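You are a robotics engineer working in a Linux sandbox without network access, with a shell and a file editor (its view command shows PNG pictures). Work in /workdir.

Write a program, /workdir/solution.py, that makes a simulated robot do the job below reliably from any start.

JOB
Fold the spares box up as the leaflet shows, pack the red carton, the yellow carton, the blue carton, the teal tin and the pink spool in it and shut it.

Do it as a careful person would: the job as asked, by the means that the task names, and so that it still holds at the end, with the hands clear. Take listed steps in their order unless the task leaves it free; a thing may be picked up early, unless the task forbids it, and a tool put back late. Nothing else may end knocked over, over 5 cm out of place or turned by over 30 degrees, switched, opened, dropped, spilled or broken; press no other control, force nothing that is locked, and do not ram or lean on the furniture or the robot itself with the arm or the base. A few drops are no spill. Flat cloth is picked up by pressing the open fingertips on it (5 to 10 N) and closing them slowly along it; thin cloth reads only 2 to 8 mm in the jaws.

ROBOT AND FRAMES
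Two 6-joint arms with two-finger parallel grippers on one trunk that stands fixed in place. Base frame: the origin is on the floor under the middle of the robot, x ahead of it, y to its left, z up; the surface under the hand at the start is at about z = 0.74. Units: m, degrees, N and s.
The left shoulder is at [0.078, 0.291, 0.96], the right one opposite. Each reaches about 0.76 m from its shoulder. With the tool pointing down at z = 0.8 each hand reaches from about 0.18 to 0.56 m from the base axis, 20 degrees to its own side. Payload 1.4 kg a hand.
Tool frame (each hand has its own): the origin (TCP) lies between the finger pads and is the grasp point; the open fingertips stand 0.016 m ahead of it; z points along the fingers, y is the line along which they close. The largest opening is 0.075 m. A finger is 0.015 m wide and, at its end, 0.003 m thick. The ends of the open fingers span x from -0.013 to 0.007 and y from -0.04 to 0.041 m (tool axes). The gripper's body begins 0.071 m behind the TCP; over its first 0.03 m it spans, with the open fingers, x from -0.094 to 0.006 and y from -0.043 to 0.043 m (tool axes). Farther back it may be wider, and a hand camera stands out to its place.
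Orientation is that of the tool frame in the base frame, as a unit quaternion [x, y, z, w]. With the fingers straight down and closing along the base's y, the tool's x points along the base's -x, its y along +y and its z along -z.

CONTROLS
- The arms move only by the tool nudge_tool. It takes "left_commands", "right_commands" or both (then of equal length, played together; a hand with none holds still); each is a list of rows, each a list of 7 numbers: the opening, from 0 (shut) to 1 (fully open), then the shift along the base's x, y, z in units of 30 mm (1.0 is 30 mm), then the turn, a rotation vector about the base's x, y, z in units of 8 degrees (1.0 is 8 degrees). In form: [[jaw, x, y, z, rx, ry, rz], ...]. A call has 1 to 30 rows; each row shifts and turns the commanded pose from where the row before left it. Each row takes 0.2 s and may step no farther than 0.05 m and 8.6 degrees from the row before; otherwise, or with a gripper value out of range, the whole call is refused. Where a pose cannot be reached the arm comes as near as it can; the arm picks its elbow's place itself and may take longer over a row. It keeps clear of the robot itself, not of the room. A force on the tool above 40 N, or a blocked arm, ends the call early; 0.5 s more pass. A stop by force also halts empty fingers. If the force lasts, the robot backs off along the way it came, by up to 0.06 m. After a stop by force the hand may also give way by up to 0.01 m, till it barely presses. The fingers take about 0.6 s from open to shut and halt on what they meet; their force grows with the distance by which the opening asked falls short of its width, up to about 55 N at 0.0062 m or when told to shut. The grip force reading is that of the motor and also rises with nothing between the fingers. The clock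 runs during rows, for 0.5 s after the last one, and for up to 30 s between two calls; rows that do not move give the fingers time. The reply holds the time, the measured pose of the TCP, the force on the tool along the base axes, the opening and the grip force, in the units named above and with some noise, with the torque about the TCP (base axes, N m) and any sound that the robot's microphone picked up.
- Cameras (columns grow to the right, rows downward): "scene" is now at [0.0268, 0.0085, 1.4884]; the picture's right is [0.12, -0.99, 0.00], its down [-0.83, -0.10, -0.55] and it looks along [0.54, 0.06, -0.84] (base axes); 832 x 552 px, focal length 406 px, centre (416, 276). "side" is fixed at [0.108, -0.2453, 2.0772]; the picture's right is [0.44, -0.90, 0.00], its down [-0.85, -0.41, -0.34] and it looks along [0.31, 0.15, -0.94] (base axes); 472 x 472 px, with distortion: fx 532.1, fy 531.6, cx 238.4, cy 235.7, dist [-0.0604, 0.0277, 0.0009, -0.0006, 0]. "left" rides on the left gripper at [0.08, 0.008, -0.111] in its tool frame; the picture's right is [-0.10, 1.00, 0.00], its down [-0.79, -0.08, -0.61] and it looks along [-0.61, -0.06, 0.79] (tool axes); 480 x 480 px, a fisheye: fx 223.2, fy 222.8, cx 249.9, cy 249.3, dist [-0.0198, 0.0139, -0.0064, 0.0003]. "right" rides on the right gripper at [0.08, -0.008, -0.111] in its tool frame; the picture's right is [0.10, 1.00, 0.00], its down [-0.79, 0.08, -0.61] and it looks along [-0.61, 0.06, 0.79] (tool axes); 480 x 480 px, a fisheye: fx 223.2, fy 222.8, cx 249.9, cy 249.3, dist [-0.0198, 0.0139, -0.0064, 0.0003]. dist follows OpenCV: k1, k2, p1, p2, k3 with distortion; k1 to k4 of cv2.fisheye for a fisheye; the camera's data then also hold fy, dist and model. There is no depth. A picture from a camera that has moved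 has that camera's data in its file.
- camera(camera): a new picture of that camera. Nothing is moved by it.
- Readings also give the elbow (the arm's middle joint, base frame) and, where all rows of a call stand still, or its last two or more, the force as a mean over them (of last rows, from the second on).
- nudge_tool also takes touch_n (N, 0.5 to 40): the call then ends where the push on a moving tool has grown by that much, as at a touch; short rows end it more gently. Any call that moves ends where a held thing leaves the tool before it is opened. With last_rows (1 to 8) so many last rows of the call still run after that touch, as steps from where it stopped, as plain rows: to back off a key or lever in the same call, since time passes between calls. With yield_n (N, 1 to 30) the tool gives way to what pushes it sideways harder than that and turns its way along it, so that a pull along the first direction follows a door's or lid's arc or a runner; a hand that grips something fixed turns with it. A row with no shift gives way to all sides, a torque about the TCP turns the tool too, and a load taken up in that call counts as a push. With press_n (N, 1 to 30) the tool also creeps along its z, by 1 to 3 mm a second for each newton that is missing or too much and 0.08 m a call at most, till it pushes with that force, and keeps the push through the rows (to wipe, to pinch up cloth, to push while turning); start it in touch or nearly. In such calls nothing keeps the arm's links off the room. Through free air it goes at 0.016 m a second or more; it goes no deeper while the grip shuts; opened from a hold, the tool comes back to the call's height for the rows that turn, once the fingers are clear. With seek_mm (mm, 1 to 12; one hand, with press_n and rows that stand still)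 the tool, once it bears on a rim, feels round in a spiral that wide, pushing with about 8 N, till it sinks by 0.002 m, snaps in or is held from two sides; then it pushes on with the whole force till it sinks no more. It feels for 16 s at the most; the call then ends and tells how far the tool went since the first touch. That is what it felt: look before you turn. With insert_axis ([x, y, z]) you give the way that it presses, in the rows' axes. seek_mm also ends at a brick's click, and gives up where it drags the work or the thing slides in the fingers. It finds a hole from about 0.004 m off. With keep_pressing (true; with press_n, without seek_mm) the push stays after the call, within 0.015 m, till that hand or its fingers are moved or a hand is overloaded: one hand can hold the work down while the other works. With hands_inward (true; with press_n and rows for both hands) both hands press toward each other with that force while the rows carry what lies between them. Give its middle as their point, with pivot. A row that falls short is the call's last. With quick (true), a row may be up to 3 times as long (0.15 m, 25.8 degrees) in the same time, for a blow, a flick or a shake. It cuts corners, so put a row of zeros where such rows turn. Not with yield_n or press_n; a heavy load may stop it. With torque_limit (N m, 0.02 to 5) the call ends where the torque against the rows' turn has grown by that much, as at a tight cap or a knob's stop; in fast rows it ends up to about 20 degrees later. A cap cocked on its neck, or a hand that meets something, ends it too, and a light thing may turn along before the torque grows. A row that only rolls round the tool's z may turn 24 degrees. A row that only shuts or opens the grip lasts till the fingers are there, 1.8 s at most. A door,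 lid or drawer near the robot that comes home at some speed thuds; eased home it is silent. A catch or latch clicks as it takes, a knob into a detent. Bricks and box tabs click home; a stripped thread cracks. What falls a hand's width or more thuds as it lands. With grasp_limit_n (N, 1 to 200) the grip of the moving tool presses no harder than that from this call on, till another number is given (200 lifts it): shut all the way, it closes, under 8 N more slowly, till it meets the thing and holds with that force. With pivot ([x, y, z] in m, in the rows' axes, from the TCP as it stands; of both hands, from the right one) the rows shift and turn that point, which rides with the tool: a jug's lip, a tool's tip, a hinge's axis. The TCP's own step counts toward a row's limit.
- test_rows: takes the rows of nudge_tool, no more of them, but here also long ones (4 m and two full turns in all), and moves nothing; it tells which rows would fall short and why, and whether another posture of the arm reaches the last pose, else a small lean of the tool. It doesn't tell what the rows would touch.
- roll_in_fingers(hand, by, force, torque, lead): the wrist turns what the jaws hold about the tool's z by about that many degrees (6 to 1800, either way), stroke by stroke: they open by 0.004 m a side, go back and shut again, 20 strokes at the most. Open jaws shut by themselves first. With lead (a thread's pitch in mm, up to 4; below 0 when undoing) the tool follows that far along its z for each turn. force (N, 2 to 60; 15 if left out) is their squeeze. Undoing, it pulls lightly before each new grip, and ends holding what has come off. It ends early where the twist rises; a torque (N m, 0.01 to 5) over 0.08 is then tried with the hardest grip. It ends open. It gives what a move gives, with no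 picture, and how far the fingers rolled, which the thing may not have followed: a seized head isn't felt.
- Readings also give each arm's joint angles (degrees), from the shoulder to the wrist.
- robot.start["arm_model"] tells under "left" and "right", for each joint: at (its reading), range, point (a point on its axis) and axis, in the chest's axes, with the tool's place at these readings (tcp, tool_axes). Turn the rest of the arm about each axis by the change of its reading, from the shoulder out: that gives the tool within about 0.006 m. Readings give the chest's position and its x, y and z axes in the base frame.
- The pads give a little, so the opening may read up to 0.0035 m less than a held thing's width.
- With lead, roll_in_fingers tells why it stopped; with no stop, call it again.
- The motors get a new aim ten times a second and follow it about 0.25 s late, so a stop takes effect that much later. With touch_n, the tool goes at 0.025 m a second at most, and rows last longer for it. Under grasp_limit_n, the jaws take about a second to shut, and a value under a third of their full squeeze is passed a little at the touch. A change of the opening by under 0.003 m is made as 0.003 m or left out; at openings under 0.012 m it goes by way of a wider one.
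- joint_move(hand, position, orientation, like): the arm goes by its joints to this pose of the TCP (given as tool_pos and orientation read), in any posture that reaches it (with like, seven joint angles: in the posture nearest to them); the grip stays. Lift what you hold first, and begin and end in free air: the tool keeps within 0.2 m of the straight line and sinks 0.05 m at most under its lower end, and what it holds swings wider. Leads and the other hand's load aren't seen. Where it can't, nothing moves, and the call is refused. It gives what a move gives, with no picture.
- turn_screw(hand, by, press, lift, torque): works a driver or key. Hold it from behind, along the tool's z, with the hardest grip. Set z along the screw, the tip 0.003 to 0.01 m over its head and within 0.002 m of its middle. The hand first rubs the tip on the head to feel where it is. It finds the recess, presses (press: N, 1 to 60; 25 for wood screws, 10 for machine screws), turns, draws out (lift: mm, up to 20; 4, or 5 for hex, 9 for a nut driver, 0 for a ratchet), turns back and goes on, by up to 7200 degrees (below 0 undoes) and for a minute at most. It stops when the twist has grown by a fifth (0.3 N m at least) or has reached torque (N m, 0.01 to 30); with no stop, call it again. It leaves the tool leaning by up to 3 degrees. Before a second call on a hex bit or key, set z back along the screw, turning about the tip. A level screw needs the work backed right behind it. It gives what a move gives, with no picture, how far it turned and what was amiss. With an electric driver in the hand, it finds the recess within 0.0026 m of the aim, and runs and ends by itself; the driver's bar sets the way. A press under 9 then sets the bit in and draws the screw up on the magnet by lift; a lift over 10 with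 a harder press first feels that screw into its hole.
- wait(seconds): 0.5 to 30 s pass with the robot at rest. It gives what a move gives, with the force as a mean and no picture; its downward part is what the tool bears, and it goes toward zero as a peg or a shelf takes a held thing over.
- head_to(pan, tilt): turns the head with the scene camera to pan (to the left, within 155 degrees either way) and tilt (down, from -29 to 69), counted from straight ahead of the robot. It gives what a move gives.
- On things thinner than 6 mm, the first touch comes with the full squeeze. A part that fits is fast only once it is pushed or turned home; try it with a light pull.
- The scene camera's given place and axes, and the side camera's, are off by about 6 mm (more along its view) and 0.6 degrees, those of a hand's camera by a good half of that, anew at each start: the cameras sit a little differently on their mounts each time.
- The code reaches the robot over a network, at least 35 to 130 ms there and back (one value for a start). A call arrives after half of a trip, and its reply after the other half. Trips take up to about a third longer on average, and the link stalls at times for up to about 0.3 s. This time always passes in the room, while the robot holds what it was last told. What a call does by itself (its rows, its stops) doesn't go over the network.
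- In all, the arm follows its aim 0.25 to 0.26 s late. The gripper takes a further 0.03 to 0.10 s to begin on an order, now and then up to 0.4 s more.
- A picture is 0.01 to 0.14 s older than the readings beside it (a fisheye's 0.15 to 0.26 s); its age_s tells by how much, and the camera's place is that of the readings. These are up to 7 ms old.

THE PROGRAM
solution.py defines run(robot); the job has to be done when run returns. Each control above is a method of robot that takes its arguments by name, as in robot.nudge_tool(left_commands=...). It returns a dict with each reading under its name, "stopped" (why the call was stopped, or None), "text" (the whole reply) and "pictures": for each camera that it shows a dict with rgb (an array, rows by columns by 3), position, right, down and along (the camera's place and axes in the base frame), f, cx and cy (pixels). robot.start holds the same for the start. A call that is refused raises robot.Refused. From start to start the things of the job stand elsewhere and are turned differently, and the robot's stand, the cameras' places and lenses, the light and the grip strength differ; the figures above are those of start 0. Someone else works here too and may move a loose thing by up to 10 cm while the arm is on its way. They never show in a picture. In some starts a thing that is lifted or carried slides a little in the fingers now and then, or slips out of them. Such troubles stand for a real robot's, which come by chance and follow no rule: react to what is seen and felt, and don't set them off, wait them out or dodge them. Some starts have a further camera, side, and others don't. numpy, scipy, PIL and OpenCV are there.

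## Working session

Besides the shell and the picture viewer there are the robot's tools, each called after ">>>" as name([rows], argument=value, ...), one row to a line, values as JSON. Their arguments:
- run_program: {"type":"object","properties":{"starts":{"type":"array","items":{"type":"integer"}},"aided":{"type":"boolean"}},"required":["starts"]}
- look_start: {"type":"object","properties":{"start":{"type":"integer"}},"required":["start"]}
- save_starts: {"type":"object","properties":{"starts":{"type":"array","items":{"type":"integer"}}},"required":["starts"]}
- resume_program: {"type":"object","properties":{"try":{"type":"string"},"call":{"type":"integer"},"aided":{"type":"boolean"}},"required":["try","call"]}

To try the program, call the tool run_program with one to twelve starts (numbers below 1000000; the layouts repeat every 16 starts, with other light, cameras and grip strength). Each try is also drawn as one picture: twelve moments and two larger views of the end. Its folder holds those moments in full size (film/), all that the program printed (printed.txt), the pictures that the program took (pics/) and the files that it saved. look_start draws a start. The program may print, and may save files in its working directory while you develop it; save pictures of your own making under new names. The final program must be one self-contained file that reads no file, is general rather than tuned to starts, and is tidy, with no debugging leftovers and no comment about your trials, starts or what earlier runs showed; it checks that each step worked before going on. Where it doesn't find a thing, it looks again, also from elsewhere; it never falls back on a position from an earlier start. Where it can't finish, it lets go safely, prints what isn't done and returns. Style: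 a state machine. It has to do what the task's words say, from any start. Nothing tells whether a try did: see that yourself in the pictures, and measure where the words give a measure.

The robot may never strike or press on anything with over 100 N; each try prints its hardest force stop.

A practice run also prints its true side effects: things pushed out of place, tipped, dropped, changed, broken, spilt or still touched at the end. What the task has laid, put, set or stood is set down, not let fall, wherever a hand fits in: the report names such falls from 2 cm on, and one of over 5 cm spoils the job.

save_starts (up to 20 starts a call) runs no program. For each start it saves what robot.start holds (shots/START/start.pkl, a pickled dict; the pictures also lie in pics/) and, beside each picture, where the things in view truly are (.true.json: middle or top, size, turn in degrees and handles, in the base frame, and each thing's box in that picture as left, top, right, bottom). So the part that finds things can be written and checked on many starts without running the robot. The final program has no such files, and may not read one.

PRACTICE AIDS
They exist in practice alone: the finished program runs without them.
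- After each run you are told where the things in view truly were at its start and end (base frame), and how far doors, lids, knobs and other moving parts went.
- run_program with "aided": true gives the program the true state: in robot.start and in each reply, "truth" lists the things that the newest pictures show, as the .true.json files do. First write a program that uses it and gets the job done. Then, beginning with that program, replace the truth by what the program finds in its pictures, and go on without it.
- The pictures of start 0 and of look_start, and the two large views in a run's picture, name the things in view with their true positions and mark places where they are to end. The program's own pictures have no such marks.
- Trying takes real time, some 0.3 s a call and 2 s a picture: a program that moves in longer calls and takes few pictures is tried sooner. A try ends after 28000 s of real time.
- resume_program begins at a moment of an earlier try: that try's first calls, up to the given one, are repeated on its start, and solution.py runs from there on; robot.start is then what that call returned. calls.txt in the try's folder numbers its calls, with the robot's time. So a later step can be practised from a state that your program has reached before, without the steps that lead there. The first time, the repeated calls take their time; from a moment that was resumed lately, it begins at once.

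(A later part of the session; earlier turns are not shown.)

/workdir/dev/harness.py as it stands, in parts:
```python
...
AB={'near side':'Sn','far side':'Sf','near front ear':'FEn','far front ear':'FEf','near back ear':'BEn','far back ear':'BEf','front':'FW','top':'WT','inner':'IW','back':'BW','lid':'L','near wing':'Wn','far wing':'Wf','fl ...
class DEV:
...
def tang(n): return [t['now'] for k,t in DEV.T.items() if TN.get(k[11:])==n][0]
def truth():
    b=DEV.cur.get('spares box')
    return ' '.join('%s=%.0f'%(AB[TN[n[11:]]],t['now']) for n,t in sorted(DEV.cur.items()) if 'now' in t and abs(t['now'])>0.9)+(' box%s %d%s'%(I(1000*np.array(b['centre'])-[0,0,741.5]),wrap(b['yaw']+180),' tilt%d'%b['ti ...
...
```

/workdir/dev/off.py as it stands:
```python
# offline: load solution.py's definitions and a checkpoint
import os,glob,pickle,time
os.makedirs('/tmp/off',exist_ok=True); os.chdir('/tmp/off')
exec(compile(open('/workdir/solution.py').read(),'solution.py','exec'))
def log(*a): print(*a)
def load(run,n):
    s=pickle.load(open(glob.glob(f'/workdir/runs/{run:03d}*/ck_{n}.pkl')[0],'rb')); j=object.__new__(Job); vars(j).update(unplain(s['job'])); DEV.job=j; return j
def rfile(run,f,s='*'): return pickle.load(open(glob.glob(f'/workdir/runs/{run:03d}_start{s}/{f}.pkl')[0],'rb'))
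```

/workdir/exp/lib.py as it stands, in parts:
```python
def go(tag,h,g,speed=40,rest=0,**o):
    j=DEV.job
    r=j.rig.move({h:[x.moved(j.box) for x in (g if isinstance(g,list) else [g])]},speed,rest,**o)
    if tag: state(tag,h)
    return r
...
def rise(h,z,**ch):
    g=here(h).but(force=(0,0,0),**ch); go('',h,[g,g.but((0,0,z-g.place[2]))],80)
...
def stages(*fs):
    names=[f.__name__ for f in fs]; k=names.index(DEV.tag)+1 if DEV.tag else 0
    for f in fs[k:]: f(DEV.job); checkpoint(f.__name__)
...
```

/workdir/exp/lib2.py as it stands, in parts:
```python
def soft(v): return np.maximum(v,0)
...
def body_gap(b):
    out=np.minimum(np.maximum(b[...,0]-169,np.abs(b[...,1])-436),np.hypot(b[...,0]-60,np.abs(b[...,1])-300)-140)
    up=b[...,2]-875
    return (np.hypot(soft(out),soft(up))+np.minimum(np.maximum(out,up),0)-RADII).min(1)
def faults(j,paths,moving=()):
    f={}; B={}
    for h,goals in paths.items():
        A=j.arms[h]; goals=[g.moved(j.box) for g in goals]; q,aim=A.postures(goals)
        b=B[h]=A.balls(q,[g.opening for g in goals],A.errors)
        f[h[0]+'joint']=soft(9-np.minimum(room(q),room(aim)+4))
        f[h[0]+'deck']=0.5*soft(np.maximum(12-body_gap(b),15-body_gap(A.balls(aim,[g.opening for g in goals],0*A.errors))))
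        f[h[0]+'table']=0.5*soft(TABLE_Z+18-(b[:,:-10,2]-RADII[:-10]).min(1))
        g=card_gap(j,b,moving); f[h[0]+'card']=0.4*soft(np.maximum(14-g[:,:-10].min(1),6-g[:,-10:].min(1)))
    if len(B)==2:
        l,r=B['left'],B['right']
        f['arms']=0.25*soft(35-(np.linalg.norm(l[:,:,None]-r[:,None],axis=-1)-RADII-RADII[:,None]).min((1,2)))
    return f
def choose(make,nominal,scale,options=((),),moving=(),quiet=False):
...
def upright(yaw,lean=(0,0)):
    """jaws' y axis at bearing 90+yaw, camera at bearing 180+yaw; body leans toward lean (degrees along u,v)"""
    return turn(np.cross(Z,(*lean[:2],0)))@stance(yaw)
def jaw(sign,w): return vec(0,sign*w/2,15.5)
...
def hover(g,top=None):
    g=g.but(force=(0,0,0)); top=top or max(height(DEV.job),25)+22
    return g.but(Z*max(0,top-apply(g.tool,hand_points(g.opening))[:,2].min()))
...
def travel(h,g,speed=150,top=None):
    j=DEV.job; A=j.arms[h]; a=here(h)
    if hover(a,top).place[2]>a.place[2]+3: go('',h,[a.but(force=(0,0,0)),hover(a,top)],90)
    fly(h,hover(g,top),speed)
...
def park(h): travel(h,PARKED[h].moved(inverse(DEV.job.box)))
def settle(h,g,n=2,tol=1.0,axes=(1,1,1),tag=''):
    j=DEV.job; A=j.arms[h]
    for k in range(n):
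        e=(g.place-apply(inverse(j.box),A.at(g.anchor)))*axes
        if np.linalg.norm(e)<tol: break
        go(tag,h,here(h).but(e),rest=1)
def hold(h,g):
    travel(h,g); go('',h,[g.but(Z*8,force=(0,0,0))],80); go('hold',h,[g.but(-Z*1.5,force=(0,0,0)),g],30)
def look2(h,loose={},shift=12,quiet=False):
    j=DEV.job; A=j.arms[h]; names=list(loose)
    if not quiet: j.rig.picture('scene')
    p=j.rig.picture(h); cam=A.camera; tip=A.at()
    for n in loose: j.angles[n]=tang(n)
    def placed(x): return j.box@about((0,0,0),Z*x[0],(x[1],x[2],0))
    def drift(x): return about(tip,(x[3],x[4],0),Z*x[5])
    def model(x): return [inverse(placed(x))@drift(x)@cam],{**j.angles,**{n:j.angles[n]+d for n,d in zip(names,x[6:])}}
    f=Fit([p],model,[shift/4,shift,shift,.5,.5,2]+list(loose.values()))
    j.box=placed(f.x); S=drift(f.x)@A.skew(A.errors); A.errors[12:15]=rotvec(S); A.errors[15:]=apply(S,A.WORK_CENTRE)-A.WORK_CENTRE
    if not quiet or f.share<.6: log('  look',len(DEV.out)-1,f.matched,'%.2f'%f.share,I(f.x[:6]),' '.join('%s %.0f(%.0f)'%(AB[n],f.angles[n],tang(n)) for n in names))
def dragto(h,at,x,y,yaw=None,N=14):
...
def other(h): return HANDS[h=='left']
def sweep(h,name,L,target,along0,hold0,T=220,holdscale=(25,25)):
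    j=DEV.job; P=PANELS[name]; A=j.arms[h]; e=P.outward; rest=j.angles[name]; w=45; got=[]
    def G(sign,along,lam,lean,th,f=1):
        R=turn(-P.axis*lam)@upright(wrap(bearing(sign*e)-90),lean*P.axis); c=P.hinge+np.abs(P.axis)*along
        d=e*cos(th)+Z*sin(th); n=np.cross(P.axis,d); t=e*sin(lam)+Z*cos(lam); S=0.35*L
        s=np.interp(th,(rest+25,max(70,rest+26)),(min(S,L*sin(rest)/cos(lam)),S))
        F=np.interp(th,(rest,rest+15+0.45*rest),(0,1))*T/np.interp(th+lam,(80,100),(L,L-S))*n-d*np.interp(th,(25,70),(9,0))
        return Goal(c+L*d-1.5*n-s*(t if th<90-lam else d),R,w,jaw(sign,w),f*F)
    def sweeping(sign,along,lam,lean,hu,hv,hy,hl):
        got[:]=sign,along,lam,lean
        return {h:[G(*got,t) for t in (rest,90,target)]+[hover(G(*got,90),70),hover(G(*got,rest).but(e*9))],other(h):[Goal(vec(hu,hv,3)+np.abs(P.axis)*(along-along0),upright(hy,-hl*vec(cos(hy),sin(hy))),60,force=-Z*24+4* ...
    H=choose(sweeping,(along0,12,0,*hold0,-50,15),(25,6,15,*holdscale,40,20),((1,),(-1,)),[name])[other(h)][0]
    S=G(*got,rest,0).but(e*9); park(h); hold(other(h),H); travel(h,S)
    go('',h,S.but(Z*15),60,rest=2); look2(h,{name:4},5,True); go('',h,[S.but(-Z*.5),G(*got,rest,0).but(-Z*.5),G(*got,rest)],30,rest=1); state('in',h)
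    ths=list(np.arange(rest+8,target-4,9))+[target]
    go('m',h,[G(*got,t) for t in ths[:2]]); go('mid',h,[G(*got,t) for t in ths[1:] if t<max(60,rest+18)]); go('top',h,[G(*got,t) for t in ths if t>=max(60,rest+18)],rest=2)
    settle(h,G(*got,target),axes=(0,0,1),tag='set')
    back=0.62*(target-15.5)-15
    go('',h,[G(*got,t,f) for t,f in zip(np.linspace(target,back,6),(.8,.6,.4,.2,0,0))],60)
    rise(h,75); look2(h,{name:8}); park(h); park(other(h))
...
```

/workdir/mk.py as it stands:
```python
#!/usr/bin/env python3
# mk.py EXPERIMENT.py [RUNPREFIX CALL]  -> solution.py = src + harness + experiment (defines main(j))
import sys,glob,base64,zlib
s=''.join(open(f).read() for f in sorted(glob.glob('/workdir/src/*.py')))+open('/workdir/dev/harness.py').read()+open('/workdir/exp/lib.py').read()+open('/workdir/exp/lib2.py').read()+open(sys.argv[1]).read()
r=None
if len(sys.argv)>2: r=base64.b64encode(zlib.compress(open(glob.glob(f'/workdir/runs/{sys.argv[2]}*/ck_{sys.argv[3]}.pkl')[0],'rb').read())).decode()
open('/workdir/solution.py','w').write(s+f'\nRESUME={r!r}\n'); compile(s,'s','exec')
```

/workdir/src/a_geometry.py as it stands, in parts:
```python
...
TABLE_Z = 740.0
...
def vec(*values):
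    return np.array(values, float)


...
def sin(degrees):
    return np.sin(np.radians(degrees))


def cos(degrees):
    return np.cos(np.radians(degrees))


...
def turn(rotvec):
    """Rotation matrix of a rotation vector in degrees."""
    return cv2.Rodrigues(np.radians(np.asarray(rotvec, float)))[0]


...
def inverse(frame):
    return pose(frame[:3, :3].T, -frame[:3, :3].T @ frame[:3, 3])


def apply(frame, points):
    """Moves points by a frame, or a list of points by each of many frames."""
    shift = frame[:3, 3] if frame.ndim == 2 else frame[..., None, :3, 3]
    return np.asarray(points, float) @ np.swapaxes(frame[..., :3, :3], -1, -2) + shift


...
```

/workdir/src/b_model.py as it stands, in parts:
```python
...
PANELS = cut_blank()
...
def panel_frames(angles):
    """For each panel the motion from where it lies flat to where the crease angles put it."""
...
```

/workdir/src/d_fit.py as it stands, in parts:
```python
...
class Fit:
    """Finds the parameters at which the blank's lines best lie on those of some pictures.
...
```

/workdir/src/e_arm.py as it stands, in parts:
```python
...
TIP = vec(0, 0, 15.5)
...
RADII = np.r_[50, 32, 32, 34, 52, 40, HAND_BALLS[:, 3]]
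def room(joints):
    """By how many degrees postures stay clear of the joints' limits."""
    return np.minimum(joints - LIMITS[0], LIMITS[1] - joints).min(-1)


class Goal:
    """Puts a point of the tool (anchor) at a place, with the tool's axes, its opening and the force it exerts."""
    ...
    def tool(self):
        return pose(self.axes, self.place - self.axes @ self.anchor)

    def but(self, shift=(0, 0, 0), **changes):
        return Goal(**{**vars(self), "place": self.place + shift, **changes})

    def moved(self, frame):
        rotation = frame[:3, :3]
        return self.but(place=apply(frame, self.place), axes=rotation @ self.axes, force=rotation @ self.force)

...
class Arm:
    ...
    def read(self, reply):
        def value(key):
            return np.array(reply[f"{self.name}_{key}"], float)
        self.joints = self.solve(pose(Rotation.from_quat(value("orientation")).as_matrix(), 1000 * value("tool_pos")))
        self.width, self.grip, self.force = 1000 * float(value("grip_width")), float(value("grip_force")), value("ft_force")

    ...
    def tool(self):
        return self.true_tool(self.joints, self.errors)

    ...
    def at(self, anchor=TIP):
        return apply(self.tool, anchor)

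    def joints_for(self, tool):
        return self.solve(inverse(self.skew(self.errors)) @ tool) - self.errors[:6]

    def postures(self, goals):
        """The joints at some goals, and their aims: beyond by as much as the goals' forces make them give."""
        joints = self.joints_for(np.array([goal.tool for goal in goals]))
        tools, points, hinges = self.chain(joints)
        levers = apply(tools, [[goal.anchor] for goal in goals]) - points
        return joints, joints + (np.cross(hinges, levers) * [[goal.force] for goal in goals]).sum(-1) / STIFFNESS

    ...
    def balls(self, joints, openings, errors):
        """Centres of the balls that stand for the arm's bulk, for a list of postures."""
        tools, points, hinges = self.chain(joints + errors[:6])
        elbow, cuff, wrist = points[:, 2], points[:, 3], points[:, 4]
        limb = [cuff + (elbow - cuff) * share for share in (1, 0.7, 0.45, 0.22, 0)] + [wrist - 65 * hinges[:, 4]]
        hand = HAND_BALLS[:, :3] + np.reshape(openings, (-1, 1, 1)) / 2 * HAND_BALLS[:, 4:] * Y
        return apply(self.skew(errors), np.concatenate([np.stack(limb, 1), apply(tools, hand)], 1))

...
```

```bash
cd /workdir && ./lg
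```

```text
== 029_start11
63 p10 R[-87.1   5.7   1.8] F[-6 1 21] w58.2 g12 Sn=16 box[412 -204 0] 0
65 p23 R[-87.7   5.3   1. ] F[-4 0 20] w54.2 g8 Sn=31 box[412 -204 0] 0
  look 2 105 0.92 [0 1 -2 0 0 2] Sn 14(11)
79 p10 R[80.5  0.9 -2.9] F[5 1 20] w59.2 g8 Sf=16 box[414 -205 0] 0
81 p23 R[76.9  0.8 -4.7] F[6 1 20] w49.6 g0 Sf=6 box[412 -205 0] 0
   lost at 23
  look 5 108 0.93 [0 -2 -1 0 0 -1] Sf 6(6)
CHECKPOINT 85 p1 t=160
  plan sweeping 0.4 (1,) [6 10 7 -55 39 -27 21] {}
89 hold L[-55.7  38.4   1. ] F[-4 1 24] w61.0 g0 Sf=6 Sn=11 box[411 -205 0] 0
93 in R[144.7   2.6   1.4] F[10 -1 2] w46.0 g4 Sf=6 Sn=11 box[411 -205 0] 0
94 m R[142.1   2.8  11.2] F[6 -1 0] w46.2 g5 Sf=18 Sn=11 box[411 -205 0] 0
95 mid R[136.8   0.3  21.3] F[9 -1 -2] w46.0 g3 Sf=29 Sn=11 box[411 -205 0] 0
   ! 96 ['right hand out of reach, approached as far as the arm can: row 17 (row 17: the arm would meet the other arm; short by 0.003 m and 0.0 degrees)']
play:716 < play:816 < move:690 < go:844 < sweep:1051 < s1:1060 < stages:861 < main:1062 Trouble('a hand fell short of its way')
```

```bash
cd /workdir && python3 - <<'E'
s=open('exp/lib2.py').read()
s=s.replace("*n-d*np.interp(th,(25,70),(9,0))","*n-e*np.interp(th,(25,80),(7,0))").replace("T=220","T=240")
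s=s.replace("b=B[h]=A.balls(q,[g.opening for g in goals],A.errors)","w=[g.opening for g in goals]; b=A.balls(q,w,A.errors); B[h]=b,A.balls(aim,w,0*A.errors)").replace("body_gap(A.balls(aim,[g.opening for g in goals],0*A.errors))","body_gap(B[h][1])")
s=s.replace('''        l,r=B['left'],B['right']
        f['arms']=0.25*soft(35-(np.linalg.norm(l[:,:,None]-r[:,None],axis=-1)-RADII-RADII[:,None]).min((1,2)))''','''        for k,(l,r) in enumerate(zip(B['left'],B['right'])): f[f'arms{k}']=0.25*soft(32-(np.linalg.norm(l[:,:,None]-r[:,None],axis=-1)-RADII-RADII[:,None]).min((1,2)))''')
s+='''
FING=np.array([(x,s*y,z) for x,y,z in ((5.5,2.7,15.5),(-7,2.7,15.5),(5.7,6.8,-12.6),(-33,6.8,-12.6),(5.7,20,-42.5),(-63,20,-42.5)) for s in (-1,1)])
def section(R,top):
    """points of the shut fingers (relative to the tip) that lie lower than top above the tip"""
    p=(FING-TIP)@R.T; q=np.linspace(p[:-4],p[4:],8).reshape(-1,3); return q[q[:,2]<top]
def holder(u,v,yaw,lean,N=16): return Goal((u,v,3),upright(yaw,-lean*vec(cos(yaw),sin(yaw))),60,force=-Z*N)
def ear(h,name,target,hold0,T=60,r=40):
    j=DEV.job; P=PANELS[name]; A=j.arms[h]; rest=j.angles[name]; su=np.sign(P.corners[0,0]); e=P.outward; got=[]
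    F=panel_frames(j.angles)[P.parent]; c=apply(F,(su*135,P.hinge[1],1.5)); c[2]=24
    def G(yaw,lu,lv,th,f=1,off=0):
        R=upright(yaw,(lu,lv)); d=e*cos(th)-su*X*sin(th); n=-su*X*cos(th)-e*sin(th)
        S=section(R,27); k=S@n; wt=np.exp((k-k.max())/1.5); p=wt@S/wt.sum(); p[2]=0
        return Goal(c+r*d-(1.5+off)*n-p,R,0,force=f*T/r*n)
    def earing(yaw0,yaw,lu,lv,*H):
        got[:]=yaw0+yaw,lu,lv; gs=[G(*got,t) for t in (rest,90,target)]
        return {h:gs+[hover(gs[0]),hover(gs[1])],other(h):[holder(*H)]}
    H=choose(earing,(0,0,0,*hold0),(30,12,12,30,12,40,20),((90,),(-90,)),[P.parent])[other(h)][0]
    S=G(*got,rest,0,12); park(h); hold(other(h),H); travel(h,S); go('',h,S,70)
    go('mid',h,[G(*got,t) for t in np.linspace(rest,90,7)]); go('top',h,[G(*got,t) for t in np.linspace(90,target,5)],rest=2)
    settle(h,G(*got,target),axes=(1,1,0),tol=2,tag='set')
    back=0.62*(target-15.5)-15
    go('',h,[G(*got,t,f) for t,f in zip(np.linspace(target,back,6),(.8,.6,.4,.2,0,0))],60)
    rise(h,90); look2(h,{name:8}); park(h); park(other(h))
'''
open('exp/lib2.py','w').write(s)
E
cat > exp/e7.py <<'E'
def p1(j): pass
def s1(j): sweep('right','far side',49.5,145,10,(-50,35))
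def s2(j): sweep('right','near side',49.5,145,10,(50,35))
def e1(j): ear('right','far back ear',145,(0,120,-45,15)); ear('right','near back ear',145,(0,120,-45,15))
def e2(j): ear('left','far front ear',145,(0,-170,0,10)); ear('left','near front ear',145,(0,-170,0,10))
def main(j): stages(p1,s1,s2,e1,e2)
E
./mk.py exp/e7.py 029 85
```

```text
(no output)
```

>>> resume_program(try="029_start11", call=85, aided=true)

```text
start 11: the program ran to its end; ended at 224 s after 21 calls; force stops 0; side effects: none; picture: runs/030_start11/film.png
truly, at the start (base frame, m): spares box middle [0.439, -0.161, 0.741], turned -179.0 degrees; red carton middle [0.283, 0.11, 0.751], turned -91.0 degrees; spares box inside top [0.439, -0.163, 0.743], turned -179.0 degrees; yellow carton middle [0.372, 0.09, 0.751], turned -105.0 degrees; blue carton middle [0.527, 0.086, 0.751], turned -97.0 degrees; teal tin middle [0.365, 0.164, 0.751], turned -97.0 degrees; pink spool middle [0.477, 0.172, 0.748], turned -100.0 degrees; spares box right side middle [0.313, -0.163, 0.741], turned to 0.0 degrees (shut 90.0, open 0.0); spares box right back ear middle [0.316, -0.279, 0.741], turned to 0.0 degrees (shut 90.0, open 0.0); spares box right front ear middle [0.311, -0.046, 0.741], turned to -0.0 degrees (shut 90.0, open 0.0); spares box back wall middle [0.442, -0.277, 0.741], turned to -0.0 degrees (shut 90.0, open 0.0); spares box front wall middle [0.437, -0.045, 0.741], turned to -0.0 degrees (shut 90.0, open 0.0); spares box wall top middle [0.437, -0.017, 0.741], turned to -0.0 degrees (shut 90.0, open 0.0); spares box inner wall middle [0.436, 0.011, 0.741], turned to 0.0 degrees (shut 90.0, open 0.0); spares box left side middle [0.566, -0.159, 0.741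], turned to 0.0 degrees (shut 90.0, open 0.0); spares box left back ear middle [0.568, -0.274, 0.741], turned to 0.0 degrees (shut 90.0, open 0.0)
truly, at the end (base frame, m): spares box middle [0.411, -0.205, 0.742], turned -180.0 degrees; red carton middle [0.283, 0.11, 0.751], turned -91.0 degrees; spares box inside top [0.411, -0.207, 0.743], turned -180.0 degrees; yellow carton middle [0.372, 0.09, 0.751], turned -105.0 degrees; blue carton middle [0.527, 0.086, 0.751], turned -97.0 degrees; teal tin middle [0.365, 0.164, 0.751], turned -97.0 degrees; pink spool middle [0.477, 0.172, 0.748], turned -100.0 degrees; spares box right lid wing middle [0.296, -0.436, 0.742], turned to 0.0 degrees (shut 90.0, open 0.0); spares box lid flap middle [0.412, -0.539, 0.741], turned to 0.0 degrees (shut 90.0, open 0.0); spares box lid middle [0.412, -0.432, 0.741], turned to -0.0 degrees (shut 90.0, open 0.0); spares box right back ear middle [0.286, -0.321, 0.746], turned to 0.0 degrees (shut 90.0, open 0.0); spares box back wall middle [0.411, -0.321, 0.742], turned to -0.0 degrees (shut 90.0, open 0.0); spares box left lid wing middle [0.528, -0.435, 0.742], turned to 0.0 degrees (shut 90.0, open 0.0); spares box right side middle [0.285, -0.206, 0.746], turned to 10.7 degrees (shut 90.0, open 0.0); spares box left back ear middle [0.518, -0.321, 0.765], turned to -0.9 degrees (shut 90.0, open 0.0)
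truly, parts that move: spares box right side turns from 90 (shut) to 0 (open) degrees: 0 at the start, 0 to 30.6 on the way, 10.7 at the end; spares box right back ear turns from 90 (shut) to 0 (open) degrees: 0 at the start, 0 to 0 on the way, 0 at the end; spares box right front ear turns from 90 (shut) to 0 (open) degrees: -0 at the start, -0 to -0 on the way, 0 at the end; spares box back wall turns from 90 (shut) to 0 (open) degrees: -0 at the start, -0 to -0 on the way, -0 at the end; spares box front wall turns from 90 (shut) to 0 (open) degrees: -0 at the start, -0 to -0 on the way, 0 at the end; spares box wall top turns from 90 (shut) to 0 (open) degrees: -0 at the start, -0 to -0 on the way, -0 at the end; spares box inner wall turns from 90 (shut) to 0 (open) degrees: 0 at the start, 0 to 0 on the way, -0 at the end; spares box left side turns from 90 (shut) to 0 (open) degrees: 0 at the start, 0 to 138.3 on the way, 79 at the end
```

```bash
cd /workdir && ./lg
```

```text
== 030_start11
  plan sweeping 0.4 (1,) [10 10 5 -53 42 -42 28] {}
89 hold L[-55.5  48.   -0.1] F[-3 1 24] w61.0 g0 Sf=6 Sn=11 box[411 -205 0] 0
93 in R[145.4   7.3   1. ] F[8 0 1] w45.8 g3 Sf=6 Sn=11 box[411 -205 0] 0
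94 m R[140.7   7.5  17.2] F[9 -1 -2] w46.0 g4 Sf=24 Sn=11 box[411 -205 0] 0
95 mid R[126.2   5.1  33.1] F[8 -1 0] w45.8 g3 Sf=49 Sn=11 box[411 -205 0] 0
96 top R[69.1  4.9 23.2] F[3 -1 8] w45.5 g1 BEf=-6 FEf=-6 Sf=138 Sn=11 box[411 -205 0] 0
97 set R[69.1  4.9 22.9] F[3 0 9] w45.5 g0 BEf=-6 FEf=-6 Sf=138 Sn=11 box[411 -205 0] 0
98 set R[68.7  5.1 22.5] F[3 0 9] w45.5 g1 BEf=-8 FEf=-8 Sf=138 Sn=11 box[411 -205 0] 0
  look 2 103 0.88 [0 -7 -3 0 0 -1] Sf 86(79)
CHECKPOINT 105 s1 t=222
  plan sweeping 1.8 (-1,) [23 7 -17 58 42 -69 30] {}
  route left 0 -44 -47
move:680 < fly:967 < travel:956 < hold:982 < sweep:1047 < s2:1081 < stages:861 < main:1084 Trouble("the left hand can't reach its place")
```

```bash
cd /workdir && python3 - <<'E'
s=open('exp/lib2.py').read()
s=s.replace("goals=[g.moved(j.box) for g in goals]; q,aim=A.postures(goals)\n","goals=[g.moved(j.box) for g in goals]; q,aim=A.postures(goals)\n        f[h[0]+'up']=soft(6-room(A.joints_for(goals[0].but(Z*max(0,TABLE_Z+80-goals[0].place[2])).tool[None])))\n")
s=s.replace("    j.box=placed(f.x); S=drift","    ang=f.angles\n    if names: f=Fit([p],model,[shift/4,shift,shift,.5,.5,2]+[.1]*len(names))\n    j.box=placed(f.x); S=drift").replace("(AB[n],f.angles[n],tang(n))","(AB[n],ang[n],tang(n))")
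open('exp/lib2.py','w').write(s)
E
sed -i "s/^def s2(j): /def s2(j): j.box[0,3]+=7; /" exp/e7.py
./mk.py exp/e7.py 030 105
```

```text
(no output)
```

>>> resume_program(try="030_start11", call=105, aided=true)

```text
start 11: the program ran to its end; ended at 385 s after 58 calls; force stops 0; side effects: spares lid is still touched; picture: runs/031_start11/film.png
truly, at the start (base frame, m): spares box middle [0.439, -0.161, 0.741], turned -179.0 degrees; red carton middle [0.283, 0.11, 0.751], turned -91.0 degrees; spares box inside top [0.439, -0.163, 0.743], turned -179.0 degrees; yellow carton middle [0.372, 0.09, 0.751], turned -105.0 degrees; blue carton middle [0.527, 0.086, 0.751], turned -97.0 degrees; teal tin middle [0.365, 0.164, 0.751], turned -97.0 degrees; pink spool middle [0.477, 0.172, 0.748], turned -100.0 degrees; spares box right side middle [0.313, -0.163, 0.741], turned to 0.0 degrees (shut 90.0, open 0.0); spares box right back ear middle [0.316, -0.279, 0.741], turned to 0.0 degrees (shut 90.0, open 0.0); spares box right front ear middle [0.311, -0.046, 0.741], turned to -0.0 degrees (shut 90.0, open 0.0); spares box back wall middle [0.442, -0.277, 0.741], turned to -0.0 degrees (shut 90.0, open 0.0); spares box front wall middle [0.437, -0.045, 0.741], turned to -0.0 degrees (shut 90.0, open 0.0); spares box wall top middle [0.437, -0.017, 0.741], turned to -0.0 degrees (shut 90.0, open 0.0); spares box inner wall middle [0.436, 0.011, 0.741], turned to 0.0 degrees (shut 90.0, open 0.0); spares box left side middle [0.566, -0.159, 0.741], turned to 0.0 degrees (shut 90.0, open 0.0); spares box left back ear middle [0.568, -0.274, 0.741], turned to 0.0 degrees (shut 90.0, open 0.0)
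truly, at the end (base frame, m): spares box middle [0.41, -0.205, 0.742], turned -180.0 degrees; red carton middle [0.283, 0.11, 0.751], turned -91.0 degrees; spares box inside top [0.41, -0.207, 0.743], turned -180.0 degrees; yellow carton middle [0.372, 0.09, 0.751], turned -105.0 degrees; blue carton middle [0.527, 0.086, 0.751], turned -97.0 degrees; teal tin middle [0.365, 0.164, 0.751], turned -97.0 degrees; pink spool middle [0.477, 0.172, 0.748], turned -100.0 degrees; spares box lid middle [0.411, -0.433, 0.741], turned to 0.2 degrees (shut 90.0, open 0.0); spares box back wall middle [0.41, -0.322, 0.742], turned to -0.2 degrees (shut 90.0, open 0.0); spares box left back ear middle [0.516, -0.321, 0.766], turned to 2.2 degrees (shut 90.0, open 0.0); spares box right lid wing middle [0.295, -0.436, 0.742], turned to 0.0 degrees (shut 90.0, open 0.0); spares box left lid wing middle [0.527, -0.436, 0.742], turned to 0.0 degrees (shut 90.0, open 0.0); spares box right back ear middle [0.285, -0.321, 0.744], turned to 0.2 degrees (shut 90.0, open 0.0); spares box lid flap middle [0.411, -0.539, 0.742], turned to 0.0 degrees (shut 90.0, open 0.0); spares box left side middle [0.517, -0.205, 0.766], turned to 79.0 degrees (shut 90.0, open 0.0); spares box right side middle [0.284, -0.206, 0.744], turned to 6.4 degrees (shut 90.0, open 0.0)
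truly, parts that move: spares box right side turns from 90 (shut) to 0 (open) degrees: 0 at the start, 0 to 10.7 on the way, 6.4 at the end; spares box right back ear turns from 90 (shut) to 0 (open) degrees: 0 at the start, 0 to 0.3 on the way, 0.2 at the end; spares box right front ear turns from 90 (shut) to 0 (open) degrees: -0 at the start, -0 to 0.8 on the way, 0.8 at the end; spares box back wall turns from 90 (shut) to 0 (open) degrees: -0 at the start, -4.1 to -0 on the way, -0.2 at the end; spares box front wall turns from 90 (shut) to 0 (open) degrees: -0 at the start, -0 to 1.2 on the way, 0 at the end; spares box wall top turns from 90 (shut) to 0 (open) degrees: -0 at the start, -0 to -0 on the way, 0 at the end; spares box inner wall turns from 90 (shut) to 0 (open) degrees: 0 at the start, 0 to 0 on the way, 0 at the end; spares box left side turns from 90 (shut) to 0 (open) degrees: 0 at the start, 0 to 138.3 on the way, 79 at the end
```

```bash
cd /workdir && ./lg
```

```text
== 031_start11
  plan sweeping 0.9 (-1,) [14 12 -12 55 43 -66 33] {}
110 hold L[45.4 49.5 -2.2] F[2 1 24] w61.0 g0 Sf=79 Sn=11 box[411 -205 0] 0
114 in R[-145.8   12.8    5.8] F[-10 -8 18] w45.6 g3 Sf=79 box[411 -205 0] 0
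115 m R[-60.7  21.4  47.8] F[-1 0 -1] w45.1 g0 Sf=79 Sn=6 box[411 -205 0] 0
116 mid R[-59.9  19.5  55.7] F[-1 0 -1] w45.1 g0 Sf=79 Sn=6 box[411 -205 0] 0
117 top R[-53.9   3.4  19.2] F[-1 0 1] w45.1 g0 Sf=79 Sn=6 box[411 -205 0] 0
118 set R[-55.9   3.1  19.3] F[1 0 0] w45.1 g0 Sf=79 Sn=6 box[411 -205 0] 0
119 set R[-56.4   2.9  20.7] F[1 0 -1] w45.1 g0 Sf=79 Sn=6 box[411 -205 0] 0
  look 2 107 0.82 [0 2 0 0 0 1] Sn 10(6)
CHECKPOINT 126 s2 t=282
  plan earing 0.0 (90,) [0 0 0 0 120 -45 15] {}
130 hold L[ -1.5 119.5   2.5] F[1 -1 16] w60.0 g0 Sf=79 Sn=6 box[411 -205 0] 0
133 mid R[  87.2 -130.    29.4] F[6 -4 0] w0.0 g43 BW=-4 FW=1 BEf=16 L=3 box[411 -205 2] 0 tilt1
134 top R[ 98.3 -87.6  31.2] F[0 -2 1] w0.0 g42 BEf=4 Sf=104 box[411 -205 0] 0
135 set R[ 92.7 -83.4  31.4] F[4 -1 0] w0.0 g43 BEf=4 Sf=110 box[411 -205 0] 0
136 set R[ 83.4 -81.6  33.7] F[4 0 0] w0.0 g43 BEf=3 Sf=122 box[411 -205 0] 0
  look 4 92 0.89 [-1 1 -1 1 0 0] BEf -2(2)
  plan earing 0.0 (90,) [0 0 0 0 120 -45 15] {}
147 hold L[ -0.9 119.3   2.4] F[-1 0 14] w60.0 g0 BEf=2 Sf=79 Sn=6 box[410 -205 0] 0
  route right 0 -24 -27
150 mid R[ -95.  -114.2   23.8] F[-1 0 1] w0.0 g43 Sn=6 box[410 -205 0] 0
151 top R[-114.7  -83.8   22.3] F[1 0 0] w0.0 g43 Sn=6 box[410 -205 0] 0
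152 set R[-105.4  -84.3   22.5] F[0 0 0] w0.0 g43 Sn=6 box[410 -205 0] 0
  look 6 102 0.87 [0 0 1 0 0 2] BEn -7(0)
CHECKPOINT 159 e1 t=376
  plan earing 1.8 (90,) [-22 -12 15 2 -169 3 11] {}
163 hold R[   0.7 -171.4    3.8] F[0 0 15] w58.9 g0 BEf=2 Sf=79 Sn=6 box[410 -205 0] 0
  route left 0 -48 -51
move:680 < fly:968 < travel:957 < ear:1076 < e2:1086 < stages:861 < main:1087 Trouble("the left hand can't reach its place")
```

```bash
cd /workdir && python3 - <<'E'
exec(open('/workdir/dev/off.py').read())
j=load(31,126); R=j.arms['right']; L=j.arms['left']
for n,c,kw,r in rfile(31,'calls'):
    if 111<=n<=115:
        R.read(r); L.read(r); b=R.balls(R.joints[None],[45],R.errors); b0=R.balls(R.joints[None],[45],0*R.errors); lb=L.balls(L.joints[None],[60],L.errors)
        print(n,R.joints,apply(inverse(j.box),R.at(jaw(-1,45))),R.force,r['right_ft_torque'],body_gap(b),body_gap(b0),(np.linalg.norm(lb[:,:,None]-b[:,None],axis=-1)-RADII-RADII[:,None]).min())
for h,a,q,f in rfile(31,'trace')[3:8]: print(h,len(a)-1,a[-1],q-a[-1],f)
print(R.errors)
E
```

```text
111 [  7.1 -12.7 155.6  20.1 -12.7  98.7] [-150.3   13.2   73.8] [ 1.7 -1.8  1.6] [0.04, 0.03, 0.02] [25.5] [15.2] 103.1170983969667
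112 [  7.1   5.1 161.5  -3.9 -12.7  98.5] [-149.6   13.1   15.5] [ 1.  -0.5  0.6] [-0.02, 0.02, 0.01] [26.] [17.] 99.49380131175502
114 [  6.    9.2 161.7  -8.1 -13.9  98.3] [-147.9   13.2    6.8] [-10.2  -8.2  17.6] [-0.27, 0.73, 0.19] [27.] [18.2] 97.88165386875681
115 [  6.2   5.  157.  -15.8 -12.7 100.7] [-62.5  21.7  48.3] [-1.2 -0.2 -0.6] [0.0, 0.0, 0.01] [80.] [69.5] 23.850123764971585
left 38 [-47.6  85.   46.8  51.1  11.   16. ] [  0.9 -10.5  -6.3 -15.3  -0.7   1.1] [ -4.   -0.1 -24. ]
right 17 [  7.  -12.6 155.9  19.5 -13.2  98.5] [ 0.1 -0.1 -0.4  0.6  0.4  0.1] [0. 0. 0.]
right 12 [  7.    5.5 161.7  -4.3 -13.2  98.5] [ 0.1 -0.4 -0.1  0.4  0.5  0. ] [0. 0. 0.]
right 21 [  6.6   9.8 159.6 -19.  -11.2 100.4] [-0.6 -0.6  2.1 11.  -2.7 -2.1] [7.  0.1 0. ]
right 6 [  6.3   4.6 157.1 -16.  -12.6 101. ] [-0.1  0.4 -0.   0.2 -0.1 -0.3] [8.6 0.1 3.7]
[ 1.3  0.4  1.   2.6  3.5 -0.6  0.   0.1  0.1  0.3  0.7  5.5 -0.  -0.3  0.6 23.4  4.5  3.8]
```

```bash
cd /workdir && python3 - <<'E'
exec(open('/workdir/dev/off.py').read())
for run in (29,30,31):
  for o in rfile(run,'out'):
    b=o['T']['spares box']; print(run,o['n'],list(o['pictures'])[0][0],o['box'][:2,3]-1000*np.array(b['centre'][:2]),end='; ')
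E
python3 - <<'E'
s=open('/workdir/exp/lib2.py').read()
s=s.replace("[S.but(-Z*.5),G(*got,rest,0)","[S.but(Z*15),S.but(Z*15),S.but(-Z*.5),G(*got,rest,0)")
a=s.index("FING=")
s=s[:a]+'''def holder(u,v,yaw,lean,N=16): return Goal((u,v,3),upright(yaw,-lean*vec(cos(yaw),sin(yaw))),60,force=-Z*N)
def ear(h,name,target,hold0,r=42,depth=20):
    j=DEV.job; P=PANELS[name]; A=j.arms[h]; rest=j.angles[name]; su=np.sign(P.corners[0,0]); e=P.outward; got=[]; side=j.angles[P.parent]
    def G(flip,pitch,th,w=0):
        F=panel_frames({P.parent:np.interp(th,(0,90),(side,side)),name:th})[name]
        R=turn(Z*pitch)@np.array([np.cross(flip*Z,-su*X),flip*Z,-su*X]).T
        return Goal(vec(su*(149.5-depth),P.hinge[1],1.5)+e*(r if R[:,0]@e>0 else r-8),R,w).moved(F)
    def earing(flip,pitch,*H):
        got[:]=flip,pitch; gs=[G(*got,t,20) for t in np.linspace(rest,target,5)]
        return {h:gs+[hover(gs[0]),hover(gs[2])],other(h):[holder(*H)]}
    H=choose(earing,(0,*hold0),(12,25,12,40,20),((1,),(-1,)),[P.parent])[other(h)][0]
    S=G(*got,rest,30); U=S.but(-S.axes[:,2]*45); park(h); hold(other(h),H); travel(h,U); go('',h,[U,S],70)
    go('grip',h,G(*got,rest),rest=3,grasp_limit_n=30)
    go('mid',h,[G(*got,t) for t in np.linspace(rest,90,7)],90); go('top',h,[G(*got,t) for t in np.linspace(90,target,5)],90,rest=2)
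    back=0.62*(target-18)
    go('',h,[G(*got,t) for t in np.linspace(target,back,6)]+[G(*got,back,24)],90,rest=2,grasp_limit_n=200)
    S=G(*got,back,24); go('',h,S.but(-S.axes[:,2]*55),rest=1); look2(h,{name:8}); log(truth()); park(h); park(other(h))
'''
s=s.replace("        f[h[0]+'joint']=","        f[h[0]+'flip']=soft(np.abs(np.diff(q[:5,5]))-100)\n        f[h[0]+'joint']=")
open('/workdir/exp/lib2.py','w').write(s)
E
cd /workdir; cat > exp/e7.py <<'E'
def s1(j): pass
def s2(j): sweep('right','near side',49.5,145,10,(50,35))
def e1(j): ear('right','far back ear',145,(0,120,-45,15)); ear('right','near back ear',145,(0,120,-45,15))
def e2(j): ear('right','far front ear',145,(-50,170,-45,15)); ear('right','near front ear',145,(50,170,-45,15))
def main(j): stages(s1,s2,e1,e2)
E
./mk.py exp/e7.py 030 105
```

```text
29 56 r [7.9 0.6]; 29 68 s [ 5.2 -0. ]; 29 69 r [ 5.2 -0. ]; 29 72 r [ 6.  -1.9]; 29 84 s [10.8  1.2]; 29 85 r [10.8  1.2]; 29 92 r [ 8.6 -0.1]; 30 92 r [ 8.6 -0.1]; 30 101 s [12.3  4.4]; 30 102 r [12.3  4.4]; 31 113 r [12.5  0.9]; 31 122 s [3.7 0.5]; 31 123 r [3.7 0.5]; 31 139 s [6.4 0.3]; 31 140 r [6.4 0.3]; 31 155 s [ 7.  -0.7]; 31 156 r [ 7.  -0.7]; 
```

>>> resume_program(try="030_start11", call=105, aided=true)

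```text
start 11: the program ran to its end; ended at 222 s after 0 calls; force stops 0; side effects: none; picture: runs/032_start11/film.png
truly, at the start (base frame, m): spares box middle [0.439, -0.161, 0.741], turned -179.0 degrees; red carton middle [0.283, 0.11, 0.751], turned -91.0 degrees; spares box inside top [0.439, -0.163, 0.743], turned -179.0 degrees; yellow carton middle [0.372, 0.09, 0.751], turned -105.0 degrees; blue carton middle [0.527, 0.086, 0.751], turned -97.0 degrees; teal tin middle [0.365, 0.164, 0.751], turned -97.0 degrees; pink spool middle [0.477, 0.172, 0.748], turned -100.0 degrees; spares box right side middle [0.313, -0.163, 0.741], turned to 0.0 degrees (shut 90.0, open 0.0); spares box right back ear middle [0.316, -0.279, 0.741], turned to 0.0 degrees (shut 90.0, open 0.0); spares box right front ear middle [0.311, -0.046, 0.741], turned to -0.0 degrees (shut 90.0, open 0.0); spares box back wall middle [0.442, -0.277, 0.741], turned to -0.0 degrees (shut 90.0, open 0.0); spares box front wall middle [0.437, -0.045, 0.741], turned to -0.0 degrees (shut 90.0, open 0.0); spares box wall top middle [0.437, -0.017, 0.741], turned to -0.0 degrees (shut 90.0, open 0.0); spares box inner wall middle [0.436, 0.011, 0.741], turned to 0.0 degrees (shut 90.0, open 0.0); spares box left side middle [0.566, -0.159, 0.741], turned to 0.0 degrees (shut 90.0, open 0.0); spares box left back ear middle [0.568, -0.274, 0.741], turned to 0.0 degrees (shut 90.0, open 0.0)
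truly, at the end (base frame, m): spares box middle [0.411, -0.205, 0.742], turned -180.0 degrees; red carton middle [0.283, 0.11, 0.751], turned -91.0 degrees; spares box inside top [0.411, -0.207, 0.743], turned -180.0 degrees; yellow carton middle [0.372, 0.09, 0.751], turned -105.0 degrees; blue carton middle [0.527, 0.086, 0.751], turned -97.0 degrees; teal tin middle [0.365, 0.164, 0.751], turned -97.0 degrees; pink spool middle [0.477, 0.172, 0.748], turned -100.0 degrees; spares box right lid wing middle [0.296, -0.436, 0.742], turned to 0.0 degrees (shut 90.0, open 0.0); spares box lid flap middle [0.412, -0.539, 0.741], turned to 0.0 degrees (shut 90.0, open 0.0); spares box lid middle [0.412, -0.432, 0.741], turned to -0.0 degrees (shut 90.0, open 0.0); spares box right back ear middle [0.286, -0.321, 0.746], turned to 0.0 degrees (shut 90.0, open 0.0); spares box back wall middle [0.411, -0.321, 0.742], turned to -0.0 degrees (shut 90.0, open 0.0); spares box left lid wing middle [0.528, -0.435, 0.742], turned to 0.0 degrees (shut 90.0, open 0.0); spares box right side middle [0.285, -0.206, 0.746], turned to 10.7 degrees (shut 90.0, open 0.0); spares box left back ear middle [0.518, -0.321, 0.765], turned to -0.9 degrees (shut 90.0, open 0.0)
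truly, parts that move: spares box right side turns from 90 (shut) to 0 (open) degrees: 0 at the start, 0 to 10.7 on the way, 10.7 at the end; spares box right back ear turns from 90 (shut) to 0 (open) degrees: 0 at the start, 0 to 0 on the way, 0 at the end; spares box right front ear turns from 90 (shut) to 0 (open) degrees: -0 at the start, -0 to -0 on the way, -0 at the end; spares box back wall turns from 90 (shut) to 0 (open) degrees: -0 at the start, -0 to -0 on the way, -0 at the end; spares box front wall turns from 90 (shut) to 0 (open) degrees: -0 at the start, -0 to -0 on the way, -0 at the end; spares box wall top turns from 90 (shut) to 0 (open) degrees: -0 at the start, -0 to -0 on the way, -0 at the end; spares box inner wall turns from 90 (shut) to 0 (open) degrees: 0 at the start, 0 to 0 on the way, 0 at the end; spares box left side turns from 90 (shut) to 0 (open) degrees: 0 at the start, 0 to 0 on the way, 0 at the end
```

```bash
cd /workdir && ./lg
```

```text
== 032_start11
_amax:43 < choose:939 < sweep:1050 < s2:1079 < stages:861 < main:1082 ValueError('zero-size array to reduction operation maximum which has no identity')
```

```bash
cd /workdir && sed -i "/'flip'\]=soft/d" exp/lib2.py
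./mk.py exp/e7.py 030 105
```

```text
(no output)
```

>>> resume_program(try="030_start11", call=105, aided=true)

```text
start 11: the program ran to its end; ended at 357 s after 43 calls; force stops 0; side effects: none; picture: runs/033_start11/film.png
truly, at the start (base frame, m): spares box middle [0.439, -0.161, 0.741], turned -179.0 degrees; red carton middle [0.283, 0.11, 0.751], turned -91.0 degrees; spares box inside top [0.439, -0.163, 0.743], turned -179.0 degrees; yellow carton middle [0.372, 0.09, 0.751], turned -105.0 degrees; blue carton middle [0.527, 0.086, 0.751], turned -97.0 degrees; teal tin middle [0.365, 0.164, 0.751], turned -97.0 degrees; pink spool middle [0.477, 0.172, 0.748], turned -100.0 degrees; spares box right side middle [0.313, -0.163, 0.741], turned to 0.0 degrees (shut 90.0, open 0.0); spares box right back ear middle [0.316, -0.279, 0.741], turned to 0.0 degrees (shut 90.0, open 0.0); spares box right front ear middle [0.311, -0.046, 0.741], turned to -0.0 degrees (shut 90.0, open 0.0); spares box back wall middle [0.442, -0.277, 0.741], turned to -0.0 degrees (shut 90.0, open 0.0); spares box front wall middle [0.437, -0.045, 0.741], turned to -0.0 degrees (shut 90.0, open 0.0); spares box wall top middle [0.437, -0.017, 0.741], turned to -0.0 degrees (shut 90.0, open 0.0); spares box inner wall middle [0.436, 0.011, 0.741], turned to 0.0 degrees (shut 90.0, open 0.0); spares box left side middle [0.566, -0.159, 0.741], turned to 0.0 degrees (shut 90.0, open 0.0); spares box left back ear middle [0.568, -0.274, 0.741], turned to 0.0 degrees (shut 90.0, open 0.0)
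truly, at the end (base frame, m): spares box middle [0.416, -0.207, 0.742], turned -178.0 degrees; red carton middle [0.283, 0.11, 0.751], turned -91.0 degrees; spares box inside top [0.416, -0.209, 0.743], turned -178.0 degrees; yellow carton middle [0.372, 0.09, 0.751], turned -105.0 degrees; blue carton middle [0.527, 0.086, 0.751], turned -97.0 degrees; teal tin middle [0.365, 0.164, 0.751], turned -97.0 degrees; pink spool middle [0.477, 0.172, 0.748], turned -100.0 degrees; spares box front wall middle [0.412, -0.091, 0.742], turned to -0.0 degrees (shut 90.0, open 0.0); spares box wall top middle [0.411, -0.063, 0.741], turned to -0.0 degrees (shut 90.0, open 0.0); spares box inner wall middle [0.41, -0.036, 0.742], turned to 0.0 degrees (shut 90.0, open 0.0); spares box right back ear middle [0.295, -0.327, 0.748], turned to 0.0 degrees (shut 90.0, open 0.0); spares box right lid wing middle [0.307, -0.442, 0.742], turned to 0.0 degrees (shut 90.0, open 0.0); spares box left front ear middle [0.519, -0.087, 0.765], turned to -0.9 degrees (shut 90.0, open 0.0); spares box right front ear middle [0.287, -0.094, 0.748], turned to 0.0 degrees (shut 90.0, open 0.0); spares box left side middle [0.522, -0.204, 0.766], turned to 79.1 degrees (shut 90.0, open 0.0); spares box right side middle [0.291, -0.212, 0.748], turned to 15.8 degrees (shut 90.0, open 0.0)
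truly, parts that move: spares box right side turns from 90 (shut) to 0 (open) degrees: 0 at the start, 0 to 35.1 on the way, 15.8 at the end; spares box right back ear turns from 90 (shut) to 0 (open) degrees: 0 at the start, 0 to 0 on the way, 0 at the end; spares box right front ear turns from 90 (shut) to 0 (open) degrees: -0 at the start, -0 to -0 on the way, 0 at the end; spares box back wall turns from 90 (shut) to 0 (open) degrees: -0 at the start, -0.1 to -0 on the way, -0 at the end; spares box front wall turns from 90 (shut) to 0 (open) degrees: -0 at the start, -0 to 0.1 on the way, -0 at the end; spares box wall top turns from 90 (shut) to 0 (open) degrees: -0 at the start, -0 to -0 on the way, -0 at the end; spares box inner wall turns from 90 (shut) to 0 (open) degrees: 0 at the start, 0 to 0 on the way, 0 at the end; spares box left side turns from 90 (shut) to 0 (open) degrees: 0 at the start, 0 to 80.3 on the way, 79.1 at the end
```

```bash
cd /workdir && ./lg
```

```text
== 033_start11
  plan sweeping 1.8 (1,) [8 14 -14 62 51 -64 41] {}
110 hold L[50.9 51.2 -4.9] F[3 0 24] w61.0 g0 Sf=79 Sn=11 box[411 -205 0] 0
114 in R[-152.6    6.6    4.8] F[-13 -3 22] w45.7 g4 Sf=79 Sn=11 box[411 -206 0] 0
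115 m R[-140.5    9.1   14.5] F[-9 -3 -3] w45.8 g5 Sf=79 Sn=19 box[412 -205 0] 0
116 mid R[-134.7    9.3   26.1] F[-8 -1 0] w45.8 g4 Sf=79 Sn=35 box[412 -205 0] 0
117 top R[-141.2    2.7    7.1] F[-10 2 3] w45.8 g4 Sf=79 Sn=12 box[416 -207 0] 2
118 set R[-137.4    2.6   17.7] F[-8 1 1] w45.8 g4 Sf=79 Sn=25 box[416 -207 0] 2
119 set R[-135.5    2.6   21. ] F[-9 2 0] w45.8 g4 Sf=79 Sn=30 box[416 -207 0] 2
  look 2 71 0.85 [2 6 -2 0 0 1] Sn 21(16)
CHECKPOINT 126 s2 t=286
  plan earing 0.0 (1,) [1 0 121 -45 20] {}
130 hold L[ -1.7 120.    3. ] F[1 -1 17] w61.3 g0 Sf=79 Sn=16 box[416 -207 0] 2
133 grip R[ 108.3 -131.3   28.6] F[1 -1 1] w2.4 g29 Sf=80 box[416 -207 0] 2
134 mid R[ 64.7 -86.6  37.8] F[3 1 2] w2.4 g30 BEf=89 Sf=79 box[416 -207 0] 2
135 top R[ 83.1 -48.5  33.6] F[-1 1 0] w2.4 g30 BEf=144 Sf=79 Sn=16 box[416 -207 0] 2
  look 4 116 0.85 [0 7 5 0 0 1] BEf 77(76)
BEf=76 Sf=79 Sn=16 box[416 -207 0] 2
  plan earing 2575.9 (1,) [59 1 120 -46 14] {'rjoint': 3.7, 'rdeck': 24.0, 'rtable': 47.7, 'arms0': 3.8, 'arms1': 4.2}
146 hold L[ -1.  118.2   2.3] F[0 -1 16] w61.3 g0 BEf=76 Sf=79 Sn=16 box[416 -207 0] 2
  route right 0 -16 -19
   ! 148 ['the right forearm leant on something, up to 46 N', 'hardest press of base, trunk or arm so far: 45 N', 'stopped in row 9 (right hand): the arm was blocked (forearm on something outside); the commanded pose is now the measured one']
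play:720 < play:816 < move:690 < go:844 < ear:1071 < e1:1079 < stages:861 < main:1081 Trouble('stopped in row 9 (right hand): the arm was blocked (forearm on something outside); the commanded pose is now the measured one')
```

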